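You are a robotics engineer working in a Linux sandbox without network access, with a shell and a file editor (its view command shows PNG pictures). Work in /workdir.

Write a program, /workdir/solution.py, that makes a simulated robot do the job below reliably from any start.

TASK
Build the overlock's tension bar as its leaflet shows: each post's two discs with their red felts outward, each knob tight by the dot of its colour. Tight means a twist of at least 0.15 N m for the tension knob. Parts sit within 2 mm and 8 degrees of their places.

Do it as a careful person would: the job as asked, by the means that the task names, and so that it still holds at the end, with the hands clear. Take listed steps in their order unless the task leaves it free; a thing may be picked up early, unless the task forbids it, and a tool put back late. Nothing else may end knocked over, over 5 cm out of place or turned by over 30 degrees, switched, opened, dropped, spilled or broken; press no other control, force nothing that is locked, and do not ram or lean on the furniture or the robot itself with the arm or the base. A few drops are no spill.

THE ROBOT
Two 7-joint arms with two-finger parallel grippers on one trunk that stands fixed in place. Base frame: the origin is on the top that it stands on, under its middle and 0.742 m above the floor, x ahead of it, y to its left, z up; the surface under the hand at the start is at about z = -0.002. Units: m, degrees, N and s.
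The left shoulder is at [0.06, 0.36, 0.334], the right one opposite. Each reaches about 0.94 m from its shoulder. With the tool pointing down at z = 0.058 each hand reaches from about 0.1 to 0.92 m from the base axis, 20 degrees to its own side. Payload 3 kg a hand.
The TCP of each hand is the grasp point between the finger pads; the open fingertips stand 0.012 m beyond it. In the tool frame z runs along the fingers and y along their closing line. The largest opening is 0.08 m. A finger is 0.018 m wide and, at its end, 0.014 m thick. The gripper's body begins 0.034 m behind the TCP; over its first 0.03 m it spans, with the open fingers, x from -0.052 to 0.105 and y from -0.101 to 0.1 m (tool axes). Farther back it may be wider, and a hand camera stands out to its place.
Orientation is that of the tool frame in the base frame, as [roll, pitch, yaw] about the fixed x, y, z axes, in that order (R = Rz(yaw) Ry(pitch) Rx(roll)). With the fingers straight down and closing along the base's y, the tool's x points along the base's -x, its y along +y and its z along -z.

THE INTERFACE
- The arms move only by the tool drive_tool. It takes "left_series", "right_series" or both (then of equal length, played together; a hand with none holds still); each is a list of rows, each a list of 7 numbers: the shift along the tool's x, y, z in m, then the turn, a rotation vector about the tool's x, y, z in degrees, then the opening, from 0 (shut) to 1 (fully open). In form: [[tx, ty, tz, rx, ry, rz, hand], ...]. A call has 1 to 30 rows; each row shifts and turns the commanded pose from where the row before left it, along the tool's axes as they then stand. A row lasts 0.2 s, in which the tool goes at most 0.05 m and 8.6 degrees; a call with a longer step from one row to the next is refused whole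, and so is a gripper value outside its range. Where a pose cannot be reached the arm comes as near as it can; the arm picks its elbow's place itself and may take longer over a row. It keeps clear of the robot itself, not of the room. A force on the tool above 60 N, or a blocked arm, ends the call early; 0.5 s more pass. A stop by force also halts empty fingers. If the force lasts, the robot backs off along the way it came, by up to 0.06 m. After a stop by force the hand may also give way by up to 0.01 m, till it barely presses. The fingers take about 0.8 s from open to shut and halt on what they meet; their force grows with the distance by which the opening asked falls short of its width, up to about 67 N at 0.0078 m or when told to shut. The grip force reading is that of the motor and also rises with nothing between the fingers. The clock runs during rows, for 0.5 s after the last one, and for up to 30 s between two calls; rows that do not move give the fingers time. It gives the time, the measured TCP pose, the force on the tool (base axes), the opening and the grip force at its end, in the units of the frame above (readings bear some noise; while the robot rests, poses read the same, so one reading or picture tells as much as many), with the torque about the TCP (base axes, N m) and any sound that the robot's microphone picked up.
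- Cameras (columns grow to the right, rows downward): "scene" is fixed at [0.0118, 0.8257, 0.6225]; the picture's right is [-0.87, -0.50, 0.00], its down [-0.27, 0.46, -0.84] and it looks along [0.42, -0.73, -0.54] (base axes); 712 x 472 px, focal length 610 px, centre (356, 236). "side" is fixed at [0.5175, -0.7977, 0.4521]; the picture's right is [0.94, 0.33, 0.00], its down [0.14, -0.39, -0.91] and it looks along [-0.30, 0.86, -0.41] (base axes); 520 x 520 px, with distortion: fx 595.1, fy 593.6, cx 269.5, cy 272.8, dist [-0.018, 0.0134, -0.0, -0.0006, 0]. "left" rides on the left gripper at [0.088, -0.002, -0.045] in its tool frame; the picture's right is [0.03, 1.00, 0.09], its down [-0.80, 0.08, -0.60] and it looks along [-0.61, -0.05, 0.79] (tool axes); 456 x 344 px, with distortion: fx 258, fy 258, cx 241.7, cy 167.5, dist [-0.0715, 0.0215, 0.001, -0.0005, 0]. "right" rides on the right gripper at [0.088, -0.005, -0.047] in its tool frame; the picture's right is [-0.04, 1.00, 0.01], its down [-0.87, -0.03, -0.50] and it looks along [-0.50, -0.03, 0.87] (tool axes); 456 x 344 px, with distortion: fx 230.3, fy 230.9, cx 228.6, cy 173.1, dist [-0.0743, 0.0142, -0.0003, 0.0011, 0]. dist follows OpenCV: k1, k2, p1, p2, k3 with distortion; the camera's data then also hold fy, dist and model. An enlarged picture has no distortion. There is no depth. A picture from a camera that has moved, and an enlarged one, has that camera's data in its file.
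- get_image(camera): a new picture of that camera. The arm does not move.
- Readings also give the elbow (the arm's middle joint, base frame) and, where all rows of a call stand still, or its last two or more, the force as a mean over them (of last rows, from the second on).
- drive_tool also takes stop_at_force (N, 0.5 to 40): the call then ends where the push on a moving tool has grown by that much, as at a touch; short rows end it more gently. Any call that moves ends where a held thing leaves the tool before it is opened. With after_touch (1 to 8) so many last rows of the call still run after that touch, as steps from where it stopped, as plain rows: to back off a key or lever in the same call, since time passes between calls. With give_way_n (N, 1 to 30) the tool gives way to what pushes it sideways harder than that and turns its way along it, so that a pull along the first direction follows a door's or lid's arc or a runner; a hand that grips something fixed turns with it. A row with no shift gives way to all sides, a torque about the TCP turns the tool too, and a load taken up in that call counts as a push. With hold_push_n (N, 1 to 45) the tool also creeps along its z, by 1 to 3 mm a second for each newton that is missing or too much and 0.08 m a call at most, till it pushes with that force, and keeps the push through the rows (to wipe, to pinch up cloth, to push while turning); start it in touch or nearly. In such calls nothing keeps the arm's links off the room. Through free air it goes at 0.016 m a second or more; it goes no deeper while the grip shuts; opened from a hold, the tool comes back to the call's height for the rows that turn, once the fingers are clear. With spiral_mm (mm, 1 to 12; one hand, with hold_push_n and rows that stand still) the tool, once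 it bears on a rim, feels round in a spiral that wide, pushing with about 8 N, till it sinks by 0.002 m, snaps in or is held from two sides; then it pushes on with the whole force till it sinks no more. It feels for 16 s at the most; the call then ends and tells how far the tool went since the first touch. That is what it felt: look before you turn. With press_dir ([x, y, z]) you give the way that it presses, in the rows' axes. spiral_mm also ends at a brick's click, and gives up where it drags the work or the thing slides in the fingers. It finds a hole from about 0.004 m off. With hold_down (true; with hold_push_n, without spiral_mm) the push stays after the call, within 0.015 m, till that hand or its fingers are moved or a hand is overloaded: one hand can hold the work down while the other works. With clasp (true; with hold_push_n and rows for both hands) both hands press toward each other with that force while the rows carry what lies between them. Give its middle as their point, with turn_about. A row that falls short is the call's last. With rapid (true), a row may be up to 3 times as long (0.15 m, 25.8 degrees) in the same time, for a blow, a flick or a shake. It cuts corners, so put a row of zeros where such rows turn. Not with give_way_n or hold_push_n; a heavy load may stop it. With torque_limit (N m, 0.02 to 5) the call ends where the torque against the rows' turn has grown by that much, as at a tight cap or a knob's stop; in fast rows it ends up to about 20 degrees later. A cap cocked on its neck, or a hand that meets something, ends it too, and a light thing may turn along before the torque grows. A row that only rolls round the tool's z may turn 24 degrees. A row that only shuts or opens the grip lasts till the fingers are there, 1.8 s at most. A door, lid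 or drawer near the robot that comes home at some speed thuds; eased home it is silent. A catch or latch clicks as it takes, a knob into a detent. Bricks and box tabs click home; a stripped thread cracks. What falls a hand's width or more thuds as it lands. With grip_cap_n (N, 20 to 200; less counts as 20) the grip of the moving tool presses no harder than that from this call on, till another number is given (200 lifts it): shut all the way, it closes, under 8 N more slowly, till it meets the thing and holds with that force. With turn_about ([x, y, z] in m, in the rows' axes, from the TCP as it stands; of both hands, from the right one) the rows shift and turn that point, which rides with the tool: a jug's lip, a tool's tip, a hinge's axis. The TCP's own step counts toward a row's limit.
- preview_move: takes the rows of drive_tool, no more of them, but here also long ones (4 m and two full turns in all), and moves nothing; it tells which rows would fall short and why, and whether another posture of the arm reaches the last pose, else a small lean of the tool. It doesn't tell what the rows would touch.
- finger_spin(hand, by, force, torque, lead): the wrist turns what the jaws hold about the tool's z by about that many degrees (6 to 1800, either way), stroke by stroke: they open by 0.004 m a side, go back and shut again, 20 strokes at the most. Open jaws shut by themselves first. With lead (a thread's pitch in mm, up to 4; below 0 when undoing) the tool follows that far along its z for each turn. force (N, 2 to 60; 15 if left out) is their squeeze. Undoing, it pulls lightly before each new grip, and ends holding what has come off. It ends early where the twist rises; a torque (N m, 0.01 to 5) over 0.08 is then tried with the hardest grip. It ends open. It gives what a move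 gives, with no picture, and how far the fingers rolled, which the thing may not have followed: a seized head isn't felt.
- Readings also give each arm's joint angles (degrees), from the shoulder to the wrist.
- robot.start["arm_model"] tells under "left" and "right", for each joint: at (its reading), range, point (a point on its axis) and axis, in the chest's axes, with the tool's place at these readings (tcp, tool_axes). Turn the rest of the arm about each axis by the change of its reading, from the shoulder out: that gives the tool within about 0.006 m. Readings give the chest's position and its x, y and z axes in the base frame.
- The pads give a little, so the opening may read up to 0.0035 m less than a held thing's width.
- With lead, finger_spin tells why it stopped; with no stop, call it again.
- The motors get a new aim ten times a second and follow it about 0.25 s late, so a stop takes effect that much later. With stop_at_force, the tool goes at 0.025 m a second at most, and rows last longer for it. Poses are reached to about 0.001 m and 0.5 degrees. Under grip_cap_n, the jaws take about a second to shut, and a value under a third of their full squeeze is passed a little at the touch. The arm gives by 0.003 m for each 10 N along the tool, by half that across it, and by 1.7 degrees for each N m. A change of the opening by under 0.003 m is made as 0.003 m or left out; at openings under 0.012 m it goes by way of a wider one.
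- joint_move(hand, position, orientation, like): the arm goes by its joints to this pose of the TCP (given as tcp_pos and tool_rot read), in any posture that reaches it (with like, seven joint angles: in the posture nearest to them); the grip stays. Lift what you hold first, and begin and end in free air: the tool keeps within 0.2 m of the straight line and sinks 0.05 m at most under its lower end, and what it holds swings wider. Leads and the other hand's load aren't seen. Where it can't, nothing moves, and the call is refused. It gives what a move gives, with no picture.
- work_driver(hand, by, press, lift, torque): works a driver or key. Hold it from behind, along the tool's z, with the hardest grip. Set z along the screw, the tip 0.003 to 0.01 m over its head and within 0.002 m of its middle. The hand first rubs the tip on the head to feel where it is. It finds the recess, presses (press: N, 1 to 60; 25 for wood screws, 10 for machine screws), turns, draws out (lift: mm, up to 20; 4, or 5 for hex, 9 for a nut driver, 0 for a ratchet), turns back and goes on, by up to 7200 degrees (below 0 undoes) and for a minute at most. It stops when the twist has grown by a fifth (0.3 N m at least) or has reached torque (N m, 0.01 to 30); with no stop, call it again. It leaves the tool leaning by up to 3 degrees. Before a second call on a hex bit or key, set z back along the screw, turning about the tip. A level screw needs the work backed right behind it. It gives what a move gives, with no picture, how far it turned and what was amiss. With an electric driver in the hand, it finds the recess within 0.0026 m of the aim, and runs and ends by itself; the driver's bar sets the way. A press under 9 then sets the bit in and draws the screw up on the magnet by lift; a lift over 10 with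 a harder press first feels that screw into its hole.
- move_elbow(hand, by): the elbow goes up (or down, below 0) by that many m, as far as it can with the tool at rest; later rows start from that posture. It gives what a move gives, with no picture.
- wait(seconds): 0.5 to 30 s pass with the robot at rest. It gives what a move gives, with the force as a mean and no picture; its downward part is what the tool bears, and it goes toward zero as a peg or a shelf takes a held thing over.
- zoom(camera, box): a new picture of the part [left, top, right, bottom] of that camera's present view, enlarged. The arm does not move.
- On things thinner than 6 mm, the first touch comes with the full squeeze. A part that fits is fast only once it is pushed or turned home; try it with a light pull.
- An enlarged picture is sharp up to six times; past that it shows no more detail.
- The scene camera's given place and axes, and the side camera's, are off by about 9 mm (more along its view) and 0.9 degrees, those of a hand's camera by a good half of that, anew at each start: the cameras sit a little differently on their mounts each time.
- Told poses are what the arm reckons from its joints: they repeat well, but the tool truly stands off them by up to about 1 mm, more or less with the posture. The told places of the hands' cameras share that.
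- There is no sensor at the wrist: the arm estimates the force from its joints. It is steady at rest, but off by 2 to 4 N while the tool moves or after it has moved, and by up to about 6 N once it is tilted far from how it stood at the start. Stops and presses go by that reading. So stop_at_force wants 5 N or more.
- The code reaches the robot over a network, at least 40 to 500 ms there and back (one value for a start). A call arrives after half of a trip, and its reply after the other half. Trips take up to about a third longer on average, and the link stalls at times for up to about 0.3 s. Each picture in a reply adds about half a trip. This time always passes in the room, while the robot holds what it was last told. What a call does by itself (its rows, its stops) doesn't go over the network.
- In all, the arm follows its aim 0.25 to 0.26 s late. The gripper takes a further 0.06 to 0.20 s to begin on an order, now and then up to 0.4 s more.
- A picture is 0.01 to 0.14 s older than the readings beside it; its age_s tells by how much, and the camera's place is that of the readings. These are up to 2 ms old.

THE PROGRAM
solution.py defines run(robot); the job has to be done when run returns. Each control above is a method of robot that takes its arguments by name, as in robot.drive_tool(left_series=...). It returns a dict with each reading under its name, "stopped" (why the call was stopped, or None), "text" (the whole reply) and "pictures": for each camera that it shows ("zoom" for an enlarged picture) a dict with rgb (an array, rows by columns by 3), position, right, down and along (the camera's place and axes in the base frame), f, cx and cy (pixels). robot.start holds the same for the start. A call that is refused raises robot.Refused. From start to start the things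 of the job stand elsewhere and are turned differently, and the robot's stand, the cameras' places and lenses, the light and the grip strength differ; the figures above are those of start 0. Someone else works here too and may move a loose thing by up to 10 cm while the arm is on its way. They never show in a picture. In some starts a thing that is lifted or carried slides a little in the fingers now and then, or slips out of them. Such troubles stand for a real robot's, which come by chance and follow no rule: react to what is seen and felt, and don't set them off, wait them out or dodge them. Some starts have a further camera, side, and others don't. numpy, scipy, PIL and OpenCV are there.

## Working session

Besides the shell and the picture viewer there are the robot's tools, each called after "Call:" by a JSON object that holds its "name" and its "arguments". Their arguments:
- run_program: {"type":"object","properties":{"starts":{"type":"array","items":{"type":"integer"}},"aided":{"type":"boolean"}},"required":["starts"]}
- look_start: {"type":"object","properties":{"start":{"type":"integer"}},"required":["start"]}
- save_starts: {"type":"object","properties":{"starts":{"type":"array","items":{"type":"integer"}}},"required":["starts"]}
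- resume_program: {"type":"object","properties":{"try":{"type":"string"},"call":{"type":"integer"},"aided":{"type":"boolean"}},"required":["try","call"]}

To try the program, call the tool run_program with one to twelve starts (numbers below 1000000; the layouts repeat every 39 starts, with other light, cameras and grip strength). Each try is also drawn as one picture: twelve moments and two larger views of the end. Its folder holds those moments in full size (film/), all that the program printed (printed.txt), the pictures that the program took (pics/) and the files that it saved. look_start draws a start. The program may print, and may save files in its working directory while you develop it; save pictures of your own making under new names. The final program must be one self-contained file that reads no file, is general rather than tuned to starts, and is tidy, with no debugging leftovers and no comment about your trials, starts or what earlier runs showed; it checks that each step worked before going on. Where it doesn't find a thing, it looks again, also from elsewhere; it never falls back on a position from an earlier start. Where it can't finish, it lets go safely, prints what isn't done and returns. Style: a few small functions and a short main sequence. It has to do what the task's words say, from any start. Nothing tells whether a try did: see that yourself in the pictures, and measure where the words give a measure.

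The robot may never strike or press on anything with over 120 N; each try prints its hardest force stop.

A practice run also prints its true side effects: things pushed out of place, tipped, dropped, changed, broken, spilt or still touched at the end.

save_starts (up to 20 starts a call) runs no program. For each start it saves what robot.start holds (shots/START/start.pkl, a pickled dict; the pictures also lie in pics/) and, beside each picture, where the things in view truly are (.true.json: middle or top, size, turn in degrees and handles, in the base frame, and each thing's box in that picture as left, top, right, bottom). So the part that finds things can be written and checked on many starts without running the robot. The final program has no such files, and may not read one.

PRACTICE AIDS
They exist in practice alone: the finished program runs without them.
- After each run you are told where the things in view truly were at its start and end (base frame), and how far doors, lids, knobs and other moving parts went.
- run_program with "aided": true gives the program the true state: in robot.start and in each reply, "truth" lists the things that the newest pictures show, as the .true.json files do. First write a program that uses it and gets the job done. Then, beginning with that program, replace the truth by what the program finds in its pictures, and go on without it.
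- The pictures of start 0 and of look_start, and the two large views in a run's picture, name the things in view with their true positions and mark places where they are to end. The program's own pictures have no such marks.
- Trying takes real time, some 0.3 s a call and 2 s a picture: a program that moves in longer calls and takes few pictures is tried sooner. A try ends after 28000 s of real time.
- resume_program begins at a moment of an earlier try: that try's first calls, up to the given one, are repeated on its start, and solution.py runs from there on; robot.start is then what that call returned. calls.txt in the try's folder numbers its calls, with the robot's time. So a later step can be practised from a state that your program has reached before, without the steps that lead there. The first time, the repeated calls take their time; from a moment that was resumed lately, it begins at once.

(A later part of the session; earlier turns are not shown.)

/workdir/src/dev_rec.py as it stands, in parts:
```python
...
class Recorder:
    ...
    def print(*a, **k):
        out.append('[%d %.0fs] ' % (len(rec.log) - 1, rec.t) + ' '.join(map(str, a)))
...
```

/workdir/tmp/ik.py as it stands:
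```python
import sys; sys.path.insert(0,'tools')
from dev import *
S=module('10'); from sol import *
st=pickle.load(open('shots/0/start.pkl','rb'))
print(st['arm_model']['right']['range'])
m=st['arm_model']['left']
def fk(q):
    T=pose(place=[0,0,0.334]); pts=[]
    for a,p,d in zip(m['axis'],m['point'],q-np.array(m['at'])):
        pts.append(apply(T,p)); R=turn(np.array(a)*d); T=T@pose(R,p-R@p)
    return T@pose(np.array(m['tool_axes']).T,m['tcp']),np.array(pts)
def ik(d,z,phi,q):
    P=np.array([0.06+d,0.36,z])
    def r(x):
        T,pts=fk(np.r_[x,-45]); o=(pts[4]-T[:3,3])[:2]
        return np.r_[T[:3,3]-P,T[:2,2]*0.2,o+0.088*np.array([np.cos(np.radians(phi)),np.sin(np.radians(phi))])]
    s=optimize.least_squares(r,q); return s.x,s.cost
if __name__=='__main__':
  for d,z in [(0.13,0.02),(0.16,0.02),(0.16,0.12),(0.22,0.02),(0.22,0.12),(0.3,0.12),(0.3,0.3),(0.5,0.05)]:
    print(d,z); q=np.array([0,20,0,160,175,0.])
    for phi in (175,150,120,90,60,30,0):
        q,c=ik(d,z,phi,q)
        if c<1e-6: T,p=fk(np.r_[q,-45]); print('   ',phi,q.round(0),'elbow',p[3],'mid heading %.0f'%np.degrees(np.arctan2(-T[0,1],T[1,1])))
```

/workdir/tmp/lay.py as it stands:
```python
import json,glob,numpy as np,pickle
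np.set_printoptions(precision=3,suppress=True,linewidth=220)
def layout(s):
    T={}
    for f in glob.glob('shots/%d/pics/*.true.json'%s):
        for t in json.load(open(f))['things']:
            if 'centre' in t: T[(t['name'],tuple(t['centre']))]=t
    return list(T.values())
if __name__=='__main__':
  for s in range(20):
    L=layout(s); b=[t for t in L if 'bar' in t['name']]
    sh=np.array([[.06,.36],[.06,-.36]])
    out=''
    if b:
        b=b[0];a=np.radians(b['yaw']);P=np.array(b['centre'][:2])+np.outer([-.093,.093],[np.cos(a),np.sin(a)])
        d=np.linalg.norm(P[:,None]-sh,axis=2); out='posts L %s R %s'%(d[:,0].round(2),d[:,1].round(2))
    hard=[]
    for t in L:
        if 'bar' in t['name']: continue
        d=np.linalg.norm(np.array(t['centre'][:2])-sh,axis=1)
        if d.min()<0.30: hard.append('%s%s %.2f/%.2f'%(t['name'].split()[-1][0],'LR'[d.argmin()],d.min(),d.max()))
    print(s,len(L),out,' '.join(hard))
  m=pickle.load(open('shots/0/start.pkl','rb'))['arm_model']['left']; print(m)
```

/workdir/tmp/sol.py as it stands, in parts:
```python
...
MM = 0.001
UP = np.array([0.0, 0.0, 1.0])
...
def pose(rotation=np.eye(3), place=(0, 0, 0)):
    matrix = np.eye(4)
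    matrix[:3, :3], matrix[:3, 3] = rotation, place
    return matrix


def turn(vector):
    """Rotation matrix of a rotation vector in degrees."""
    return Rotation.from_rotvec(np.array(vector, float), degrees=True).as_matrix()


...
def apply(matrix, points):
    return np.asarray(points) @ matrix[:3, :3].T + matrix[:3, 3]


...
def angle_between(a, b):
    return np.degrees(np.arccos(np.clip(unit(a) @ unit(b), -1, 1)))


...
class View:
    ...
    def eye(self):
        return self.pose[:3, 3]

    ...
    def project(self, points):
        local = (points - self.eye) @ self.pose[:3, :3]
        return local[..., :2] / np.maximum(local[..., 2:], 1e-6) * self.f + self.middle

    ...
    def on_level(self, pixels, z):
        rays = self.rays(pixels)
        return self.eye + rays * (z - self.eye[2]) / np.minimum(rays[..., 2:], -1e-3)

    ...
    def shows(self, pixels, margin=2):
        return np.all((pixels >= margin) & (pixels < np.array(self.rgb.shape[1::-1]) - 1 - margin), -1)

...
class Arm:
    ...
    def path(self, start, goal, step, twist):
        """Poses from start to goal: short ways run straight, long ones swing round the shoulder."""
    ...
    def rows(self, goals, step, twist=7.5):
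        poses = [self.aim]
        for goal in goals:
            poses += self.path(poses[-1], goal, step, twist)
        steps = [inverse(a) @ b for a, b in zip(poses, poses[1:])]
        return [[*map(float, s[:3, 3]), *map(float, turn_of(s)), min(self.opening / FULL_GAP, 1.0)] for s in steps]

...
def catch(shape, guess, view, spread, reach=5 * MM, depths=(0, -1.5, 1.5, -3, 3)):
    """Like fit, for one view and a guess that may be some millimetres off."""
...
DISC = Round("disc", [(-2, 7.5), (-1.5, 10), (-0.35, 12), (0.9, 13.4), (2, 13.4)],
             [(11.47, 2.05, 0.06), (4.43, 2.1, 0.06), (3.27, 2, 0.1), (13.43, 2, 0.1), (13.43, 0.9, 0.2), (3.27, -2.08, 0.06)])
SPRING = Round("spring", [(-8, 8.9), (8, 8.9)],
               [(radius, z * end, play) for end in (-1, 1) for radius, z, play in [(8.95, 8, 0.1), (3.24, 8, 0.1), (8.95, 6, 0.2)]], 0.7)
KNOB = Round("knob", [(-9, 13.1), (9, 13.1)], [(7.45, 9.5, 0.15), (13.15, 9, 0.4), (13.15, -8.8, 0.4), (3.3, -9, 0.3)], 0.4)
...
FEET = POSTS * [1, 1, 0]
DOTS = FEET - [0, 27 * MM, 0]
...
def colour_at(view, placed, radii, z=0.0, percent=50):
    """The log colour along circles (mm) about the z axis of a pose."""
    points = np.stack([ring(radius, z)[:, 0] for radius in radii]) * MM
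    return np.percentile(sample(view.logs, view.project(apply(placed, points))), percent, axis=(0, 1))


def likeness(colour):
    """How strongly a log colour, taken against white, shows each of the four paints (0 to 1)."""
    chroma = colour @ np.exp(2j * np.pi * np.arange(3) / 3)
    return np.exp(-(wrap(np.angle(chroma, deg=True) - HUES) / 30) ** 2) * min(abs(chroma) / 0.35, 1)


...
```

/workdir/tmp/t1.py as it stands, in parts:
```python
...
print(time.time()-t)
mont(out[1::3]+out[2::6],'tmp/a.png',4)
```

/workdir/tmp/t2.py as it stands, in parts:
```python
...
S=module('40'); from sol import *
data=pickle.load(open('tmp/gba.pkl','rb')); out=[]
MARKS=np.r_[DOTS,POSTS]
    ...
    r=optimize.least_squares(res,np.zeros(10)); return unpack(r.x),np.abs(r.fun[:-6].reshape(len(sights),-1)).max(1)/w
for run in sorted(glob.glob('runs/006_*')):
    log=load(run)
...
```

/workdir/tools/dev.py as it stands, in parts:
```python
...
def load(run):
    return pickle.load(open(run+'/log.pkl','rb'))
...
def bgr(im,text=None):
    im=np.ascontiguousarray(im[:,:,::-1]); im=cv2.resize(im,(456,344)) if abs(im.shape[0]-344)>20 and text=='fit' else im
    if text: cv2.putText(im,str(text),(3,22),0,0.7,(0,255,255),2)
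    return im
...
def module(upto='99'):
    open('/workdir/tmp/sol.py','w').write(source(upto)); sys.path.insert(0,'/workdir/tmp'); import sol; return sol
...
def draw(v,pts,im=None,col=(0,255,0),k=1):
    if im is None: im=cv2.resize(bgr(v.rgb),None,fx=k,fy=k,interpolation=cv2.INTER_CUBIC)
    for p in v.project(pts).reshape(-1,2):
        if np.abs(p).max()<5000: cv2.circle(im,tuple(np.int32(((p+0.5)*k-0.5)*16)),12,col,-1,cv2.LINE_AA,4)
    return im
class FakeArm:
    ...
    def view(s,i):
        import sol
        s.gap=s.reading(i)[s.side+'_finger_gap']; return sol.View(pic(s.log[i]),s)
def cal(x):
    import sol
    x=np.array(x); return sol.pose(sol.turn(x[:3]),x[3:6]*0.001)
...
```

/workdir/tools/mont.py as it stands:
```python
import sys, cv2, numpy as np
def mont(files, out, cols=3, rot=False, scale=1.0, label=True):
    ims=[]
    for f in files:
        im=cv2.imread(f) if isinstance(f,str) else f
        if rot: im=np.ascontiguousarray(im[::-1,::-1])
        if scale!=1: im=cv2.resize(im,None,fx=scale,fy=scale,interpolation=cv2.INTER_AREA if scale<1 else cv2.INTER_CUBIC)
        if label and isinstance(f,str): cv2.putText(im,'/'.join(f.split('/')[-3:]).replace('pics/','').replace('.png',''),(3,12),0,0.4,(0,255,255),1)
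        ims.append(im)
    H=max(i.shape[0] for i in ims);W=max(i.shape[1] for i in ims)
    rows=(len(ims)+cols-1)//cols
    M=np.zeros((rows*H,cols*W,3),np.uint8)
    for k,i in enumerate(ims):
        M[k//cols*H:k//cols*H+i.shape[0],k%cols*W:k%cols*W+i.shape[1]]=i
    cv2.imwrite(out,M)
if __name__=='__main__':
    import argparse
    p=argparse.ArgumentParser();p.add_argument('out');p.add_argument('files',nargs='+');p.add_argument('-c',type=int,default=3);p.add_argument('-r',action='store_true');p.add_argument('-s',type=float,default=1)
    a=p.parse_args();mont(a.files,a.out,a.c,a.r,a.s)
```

```bash
cd /workdir && cat > tmp/t3.py <<'E'
import sys,time; sys.path.insert(0,'tools')
from dev import *
S=module('40'); from sol import *
data=pickle.load(open('tmp/gba.pkl','rb')); out=[]; rng=np.random.default_rng(0); rows=[]
FLIP=turn([180,0,0])
for run in sorted(glob.glob('runs/006_*')):
    log=load(run)
    for side in ('left','right'):
        x=data[run,side]; A=FakeArm(log,side,cal(x)); B=pose(turn(UP*x[9]),x[6:9]*MM)@pose(place=[0,0.027,0])
        v=A.view([i for i,e in enumerate(log) if e[0]=='zoom' and e[3][:2]==('bar',side)][2])
        white=np.median([colour_at(v,B@pose(place=d),[11],percent=65) for d in DOTS],0)
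        for i,e in enumerate(log):
            if e[0]=='zoom' and e[3][:2]==('far',side):
                t=e[3][2]; v=A.view(i); c=np.array(t['centre'])
                if not v.shows(v.project(c),50): continue
                p=v.on_level(v.project(c+rng.normal(size=3)*0.002),B[2,3]-0.022+0.014); t0=time.time()
                R=[catch(sh,pose(r,p),v,[5,5,6,1,1,1],7*MM,(0,)) for sh,r in ((DISC,np.eye(3)),(DISC,FLIP),(SPRING,np.eye(3)),(KNOB,np.eye(3)))]
                k=np.argmax([r[1] for r in R]); P=R[k][0]; name=t['name'][-11:] if 'spring' in t['name'] else t['name'][-4:]+str(t['tilt'])
                col=colour_at(v,P,[[6,8,10],[6,8,10],[5,6.3,7.6],[9,10.3,11.6]][k],[2,2,8,9][k],30)-white
                rows.append((name,'%s %s dz %.0f col %s lk %s'%(run[-2:],np.round([r[1] for r in R],2),(P[2,3]-c[2])*1000,col.round(1),likeness(col).round(1))))
                out.append((name,cv2.resize(cv2.getRectSubPix(bgr(v.rgb),(170,170),tuple(map(float,v.project(c)))),(130,130))))
print(time.time()-t0)
for r in sorted(rows): print(*[re.sub(' +',' ',x).replace('0.','.') for x in r])
mont([o[1] for o in sorted(out,key=lambda o:o[0])],'tmp/a.png',12)
E
python3 tmp/t3.py
```

```text
0.13037633895874023
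disc0 17 [.52 .95 .57 .71] dz -0 col [-.5 -.5 -.4] lk [. . . .1]
disc0 17 [.56 .95 .45 .55] dz 0 col [-.5 -.5 -.5] lk [. . . .1]
disc0 17 [.57 .96 .58 .68] dz 0 col [-.8 -.8 -.7] lk [. . . .1]
disc0 17 [.65 .96 .65 .72] dz 1 col [-.6 -.6 -.6] lk [. . . .1]
disc0 19 [.52 .94 .56 .62] dz -0 col [-.6 -.6 -.6] lk [. . . .1]
disc0 19 [.53 .92 .66 .66] dz 0 col [-.6 -.6 -.5] lk [. . . .1]
disc0 19 [.58 .97 .58 .62] dz 0 col [-.4 -.4 -.4] lk [. . . .1]
disc0 19 [.62 .98 .6 .71] dz 1 col [-.6 -.6 -.5] lk [. . . .1]
disc0 t0 [.46 .89 .58 .62] dz -1 col [-.5 -.5 -.5] lk [. . . .]
disc0 t0 [.5 .75 .4 .66] dz -3 col [-.5 -.5 -.5] lk [. . . .1]
disc0 t0 [.51 .91 .58 .64] dz -1 col [-.6 -.6 -.6] lk [. . . .]
disc0 t0 [.56 .86 .35 .63] dz -1 col [-.6 -.6 -.6] lk [. . . .]
disc0 t4 [.46 .92 .63 .65] dz -0 col [-.7 -.7 -.7] lk [. . . .]
disc0 t4 [.49 .91 .58 .62] dz -1 col [-.8 -.8 -.8] lk [. . . .1]
disc0 t4 [.51 .86 .32 .66] dz -2 col [-.7 -.7 -.7] lk [. . . .1]
disc0 t4 [.52 .88 .33 .56] dz -0 col [-.8 -.8 -.7] lk [. . . .1]
disc180 17 [.91 .84 .32 .65] dz 1 col [-.1 -1.1 -1. ] lk [. 1. . .]
disc180 17 [.95 .83 .37 .63] dz 1 col [-.2 -1.1 -1.1] lk [. 1. . .]
disc180 17 [.96 .81 .37 .63] dz -0 col [-.2 -1.2 -1.1] lk [. 1. . .]
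disc180 17 [.96 .81 .37 .64] dz 0 col [-.2 -1.2 -1.1] lk [. 1. . .]
disc180 19 [.95 .9 .39 .68] dz 1 col [ . -1. -.8] lk [. .9 . . ]
disc180 19 [.96 .81 .32 .58] dz 0 col [ .1 -.9 -.7] lk [. .9 . . ]
disc180 19 [.97 .82 .38 .62] dz 1 col [ .1 -.9 -.7] lk [. .9 . . ]
disc180 19 [.98 .83 .38 .59] dz 0 col [ .1 -1. -.8] lk [. .9 . . ]
disc180 t0 [.69 .81 .25 .57] dz -2 col [-. -.9 -.9] lk [.1 1. . . ]
disc180 t0 [.7 .81 .34 .55] dz 5 col [-. -.9 -.9] lk [.1 1. . . ]
disc180 t0 [.83 .81 .24 .57] dz -1 col [-. -.9 -.9] lk [.1 1. . . ]
disc180 t0 [.88 .81 .33 .6 ] dz -1 col [-.1 -.9 -.9] lk [.1 1. . . ]
disc180 t4 [.92 .78 .24 .58] dz 1 col [-.2 -1.2 -1. ] lk [. .9 . . ]
disc180 t4 [.94 .73 .22 .57] dz 0 col [-.2 -1.1 -.9] lk [. .9 . . ]
disc180 t4 [.94 .83 .31 .6 ] dz -0 col [-.2 -1.1 -.9] lk [. .9 . . ]
disc180 t4 [.97 .85 .33 .59] dz 1 col [-.2 -1.1 -.9] lk [. .9 . . ]
edle spring 17 [.3 .39 .89 .39] dz -2 col [-1.1 -1.1 -1. ] lk [. . . .2]
edle spring 17 [.32 .42 .89 .5 ] dz 0 col [-1.1 -1.1 -1. ] lk [. . . .2]
edle spring 19 [.22 .45 .81 .49] dz -1 col [-.7 -.7 -.6] lk [. . . .1]
edle spring 19 [.29 .44 .82 .51] dz 1 col [-.6 -.6 -.6] lk [. . . .]
edle spring t0 [.26 .32 .83 .36] dz -3 col [-1. -1. -.9] lk [. . . .2]
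edle spring t0 [.26 .41 .83 .41] dz -2 col [-1. -1. -.9] lk [. . . .2]
edle spring t4 [.2 .34 .88 .34] dz 0 col [-1. -1. -1.] lk [. . . .1]
edle spring t4 [.24 .34 .91 .4 ] dz -1 col [-1.2 -1.2 -1.1] lk [. . . .1]
knob0 17 [.24 .53 .3 .91] dz -0 col [-.7 -.2 -.6] lk [. . 1. .]
knob0 17 [.29 .53 .2 .89] dz -5 col [-. -1. -.8] lk [. .9 . . ]
knob0 17 [.31 .52 .25 .92] dz -4 col [ .1 -.1 -.9] lk [1. . . .]
knob0 19 [.21 .58 .33 .95] dz -2 col [ .1 -.9 -.8] lk [.1 1. . . ]
knob0 19 [.26 .53 .3 .96] dz 1 col [ .1 -. -.9] lk [1. . . .]
knob0 t0 [.24 .5 .28 .89] dz -5 col [ .2 . -.8] lk [1. . . .]
knob0 t0 [.29 .5 .35 .88] dz -5 col [-.1 -1. -.9] lk [.1 1. . . ]
knob0 t0 [.31 .57 .32 .93] dz -6 col [-1. -.4 -.7] lk [. . 1. .]
knob0 t4 [.12 .53 .24 .92] dz -5 col [-.1 -.3 -1.3] lk [1. . . .]
knob0 t4 [.19 .55 .34 .93] dz -5 col [-1. -.3 -.7] lk [. . 1. .]
knob0 t4 [.28 .44 .28 .91] dz -4 col [-.2 -1.1 -1.1] lk [.1 1. . . ]
knob22 19 [.3 .45 .33 .82] dz -11 col [-.8 -.2 -.5] lk [. . 1. .]
oper spring 17 [.18 .36 .7 .42] dz 8 col [.1 .1 .1] lk [. . . .]
oper spring 17 [.27 .37 .82 .47] dz 4 col [.1 .1 .1] lk [. . . .1]
oper spring 19 [.27 .43 .78 .44] dz 5 col [. . .1] lk [. . . .]
oper spring 19 [.3 .44 .83 .49] dz 4 col [.1 .1 .1] lk [. . . .]
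oper spring t0 [.22 .46 .82 .32] dz 4 col [.2 .2 .2] lk [. . . .]
oper spring t0 [.28 .34 .75 .38] dz 6 col [.3 .3 .3] lk [. . . .]
oper spring t4 [.21 .35 .82 .33] dz 5 col [.1 .1 .1] lk [. . . .]
oper spring t4 [.23 .46 .84 .4 ] dz 5 col [-. -. -.] lk [. . . .]
```

View /workdir/tmp/a.png

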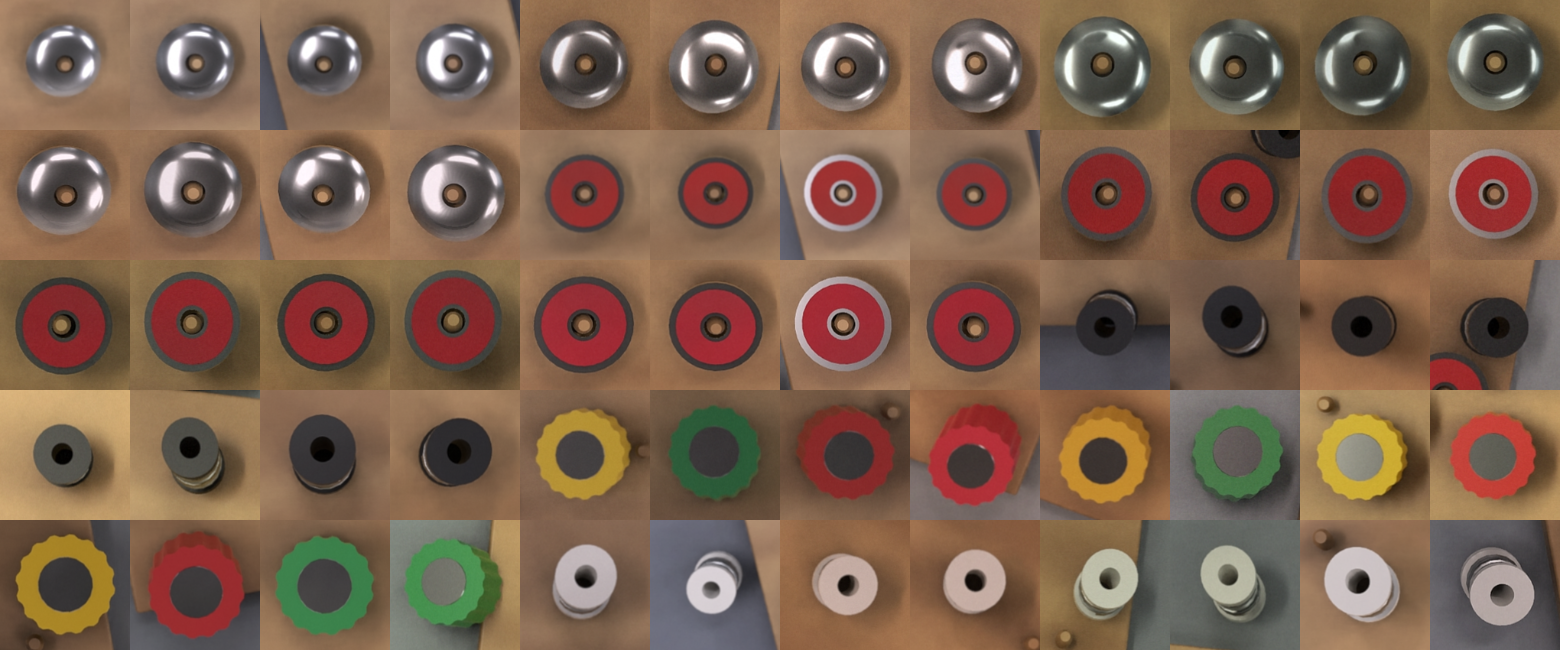

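```bash
cd /workdir && cat > tmp/t4.py <<'E'
import sys; sys.path.insert(0,'tmp')
from ik import *
a=np.array([31,11,-36,147,-162,-26,-22.])
for b in ([0,-20,0,160,0,40,-45],[0,-28,0,160,0,48,-45],[0,-25,0,168,0,37,-45],[0,-15,0,168,0,27,-45]):
    print(b)
    for t in np.linspace(0,1,6):
        T,p=fk(a+(np.array(b)-a)*t); C=apply(T,np.array([[x,y,-.034] for x in(-.032,.032) for y in (-.103,.103)]+[[.11,0,-.043],[0,0,.02]]))
        print('  ',T[:3,3]-[.06,.36,0],'tilt %.0f'%angle_between(T[:3,2],-UP),'foot needed %.3f'%max((C[:,0]-C[:,2]*0.577).max(),(p[4,0]+0.085-p[4,2]*0.577)),'low %.3f'%C[:,2].min())
from lay import layout
for s in range(20):
    L=[t['centre'] for t in layout(s)]; print(s,[max([c[0] for c in L if c[1]*k>0.2]+[0]) for k in (1,-1)],end='; ')
E
python3 tmp/t4.py
```

```text
[[-164.0, 164.0], [-99.0, 99.0], [-164.0, 164.0], [6.0, 174.0], [-164.0, 164.0], [-33.0, 179.0], [-209.0, 119.0]]
[0, -20, 0, 160, 0, 40, -45]
   [ 0.277 -0.006  0.111] tilt 2 foot needed 0.359 low 0.091
   [ 0.36  -0.069  0.13 ] tilt 19 foot needed 0.388 low 0.111
   [ 0.43  -0.065  0.171] tilt 29 foot needed 0.419 low 0.151
   [ 0.451 -0.023  0.201] tilt 28 foot needed 0.435 low 0.181
   [0.422 0.01  0.211] tilt 18 foot needed 0.423 low 0.192
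   [0.368 0.    0.211] tilt 0 foot needed 0.382 low 0.191
[0, -28, 0, 160, 0, 48, -45]
   [ 0.277 -0.006  0.111] tilt 2 foot needed 0.359 low 0.091
   [ 0.369 -0.067  0.139] tilt 22 foot needed 0.387 low 0.120
   [ 0.441 -0.056  0.191] tilt 33 foot needed 0.413 low 0.167
   [ 0.455 -0.009  0.232] tilt 32 foot needed 0.420 low 0.206
   [0.415 0.022 0.246] tilt 20 foot needed 0.395 low 0.227
   [0.353 0.    0.249] tilt 0 foot needed 0.345 low 0.229
[0, -25, 0, 168, 0, 37, -45]
   [ 0.277 -0.006  0.111] tilt 2 foot needed 0.359 low 0.091
   [ 0.347 -0.073  0.13 ] tilt 19 foot needed 0.378 low 0.111
   [ 0.407 -0.073  0.167] tilt 28 foot needed 0.400 low 0.149
   [ 0.422 -0.033  0.193] tilt 27 foot needed 0.410 low 0.175
   [0.387 0.002 0.198] tilt 17 foot needed 0.397 low 0.179
   [0.326 0.    0.191] tilt 0 foot needed 0.352 low 0.171
[0, -15, 0, 168, 0, 27, -45]
   [ 0.277 -0.006  0.111] tilt 2 foot needed 0.359 low 0.091
   [ 0.335 -0.075  0.121] tilt 16 foot needed 0.379 low 0.102
   [ 0.391 -0.083  0.145] tilt 24 foot needed 0.404 low 0.126
   [ 0.412 -0.05   0.16 ] tilt 23 foot needed 0.423 low 0.142
   [ 0.388 -0.012  0.159] tilt 14 foot needed 0.422 low 0.140
   [0.334 0.    0.149] tilt 0 foot needed 0.384 low 0.129
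0 [0.391, 0.469]; 1 [0.413, 0.493]; 2 [0.3, 0.481]; 3 [0.409, 0.442]; 4 [0.402, 0.498]; 5 [0.401, 0.515]; 6 [0.468, 0.369]; 7 [0.324, 0.452]; 8 [0.303, 0.435]; 9 [0.392, 0.493]; 10 [0.518, 0.434]; 11 [0.404, 0.478]; 12 [0.447, 0.375]; 13 [0.326, 0.49]; 14 [0.293, 0.357]; 15 [0.426, 0.405]; 16 [0.324, 0.431]; 17 [0.465, 0.328]; 18 [0.397, 0.437]; 19 [0.33, 0.339]; 
```

```bash
cd /workdir && cat > tmp/t5.py <<'E'
import sys,time; sys.path.insert(0,'tools')
from dev import *
S=module('40'); from sol import *
data=pickle.load(open('tmp/gba.pkl','rb')); out=[]
for run,side in (('runs/006_start4','left'),('runs/006_start19','right')):
    log=load(run);x=data[run,side]; A=FakeArm(log,side,cal(x)); B=pose(turn(UP*x[9]),x[6:9]*MM)@pose(place=[0,0.027,0])
    for i in [i for i,e in enumerate(log) if e[0]=='zoom' and e[3][:2]==('post',side) and e[3][3]==1][1:5]:
        v=A.view(i); pts=apply(B,FEET[1]+np.array([[x,y,z] for x in(-5,5) for y in (24,) for z in (0,5,10,15)])*MM)
        out.append(cv2.resize(draw(v,pts,k=1.5),(456,344)))
mont(out,'tmp/a.png',4)
E
python3 tmp/t5.py
```

```text
(no output)
```

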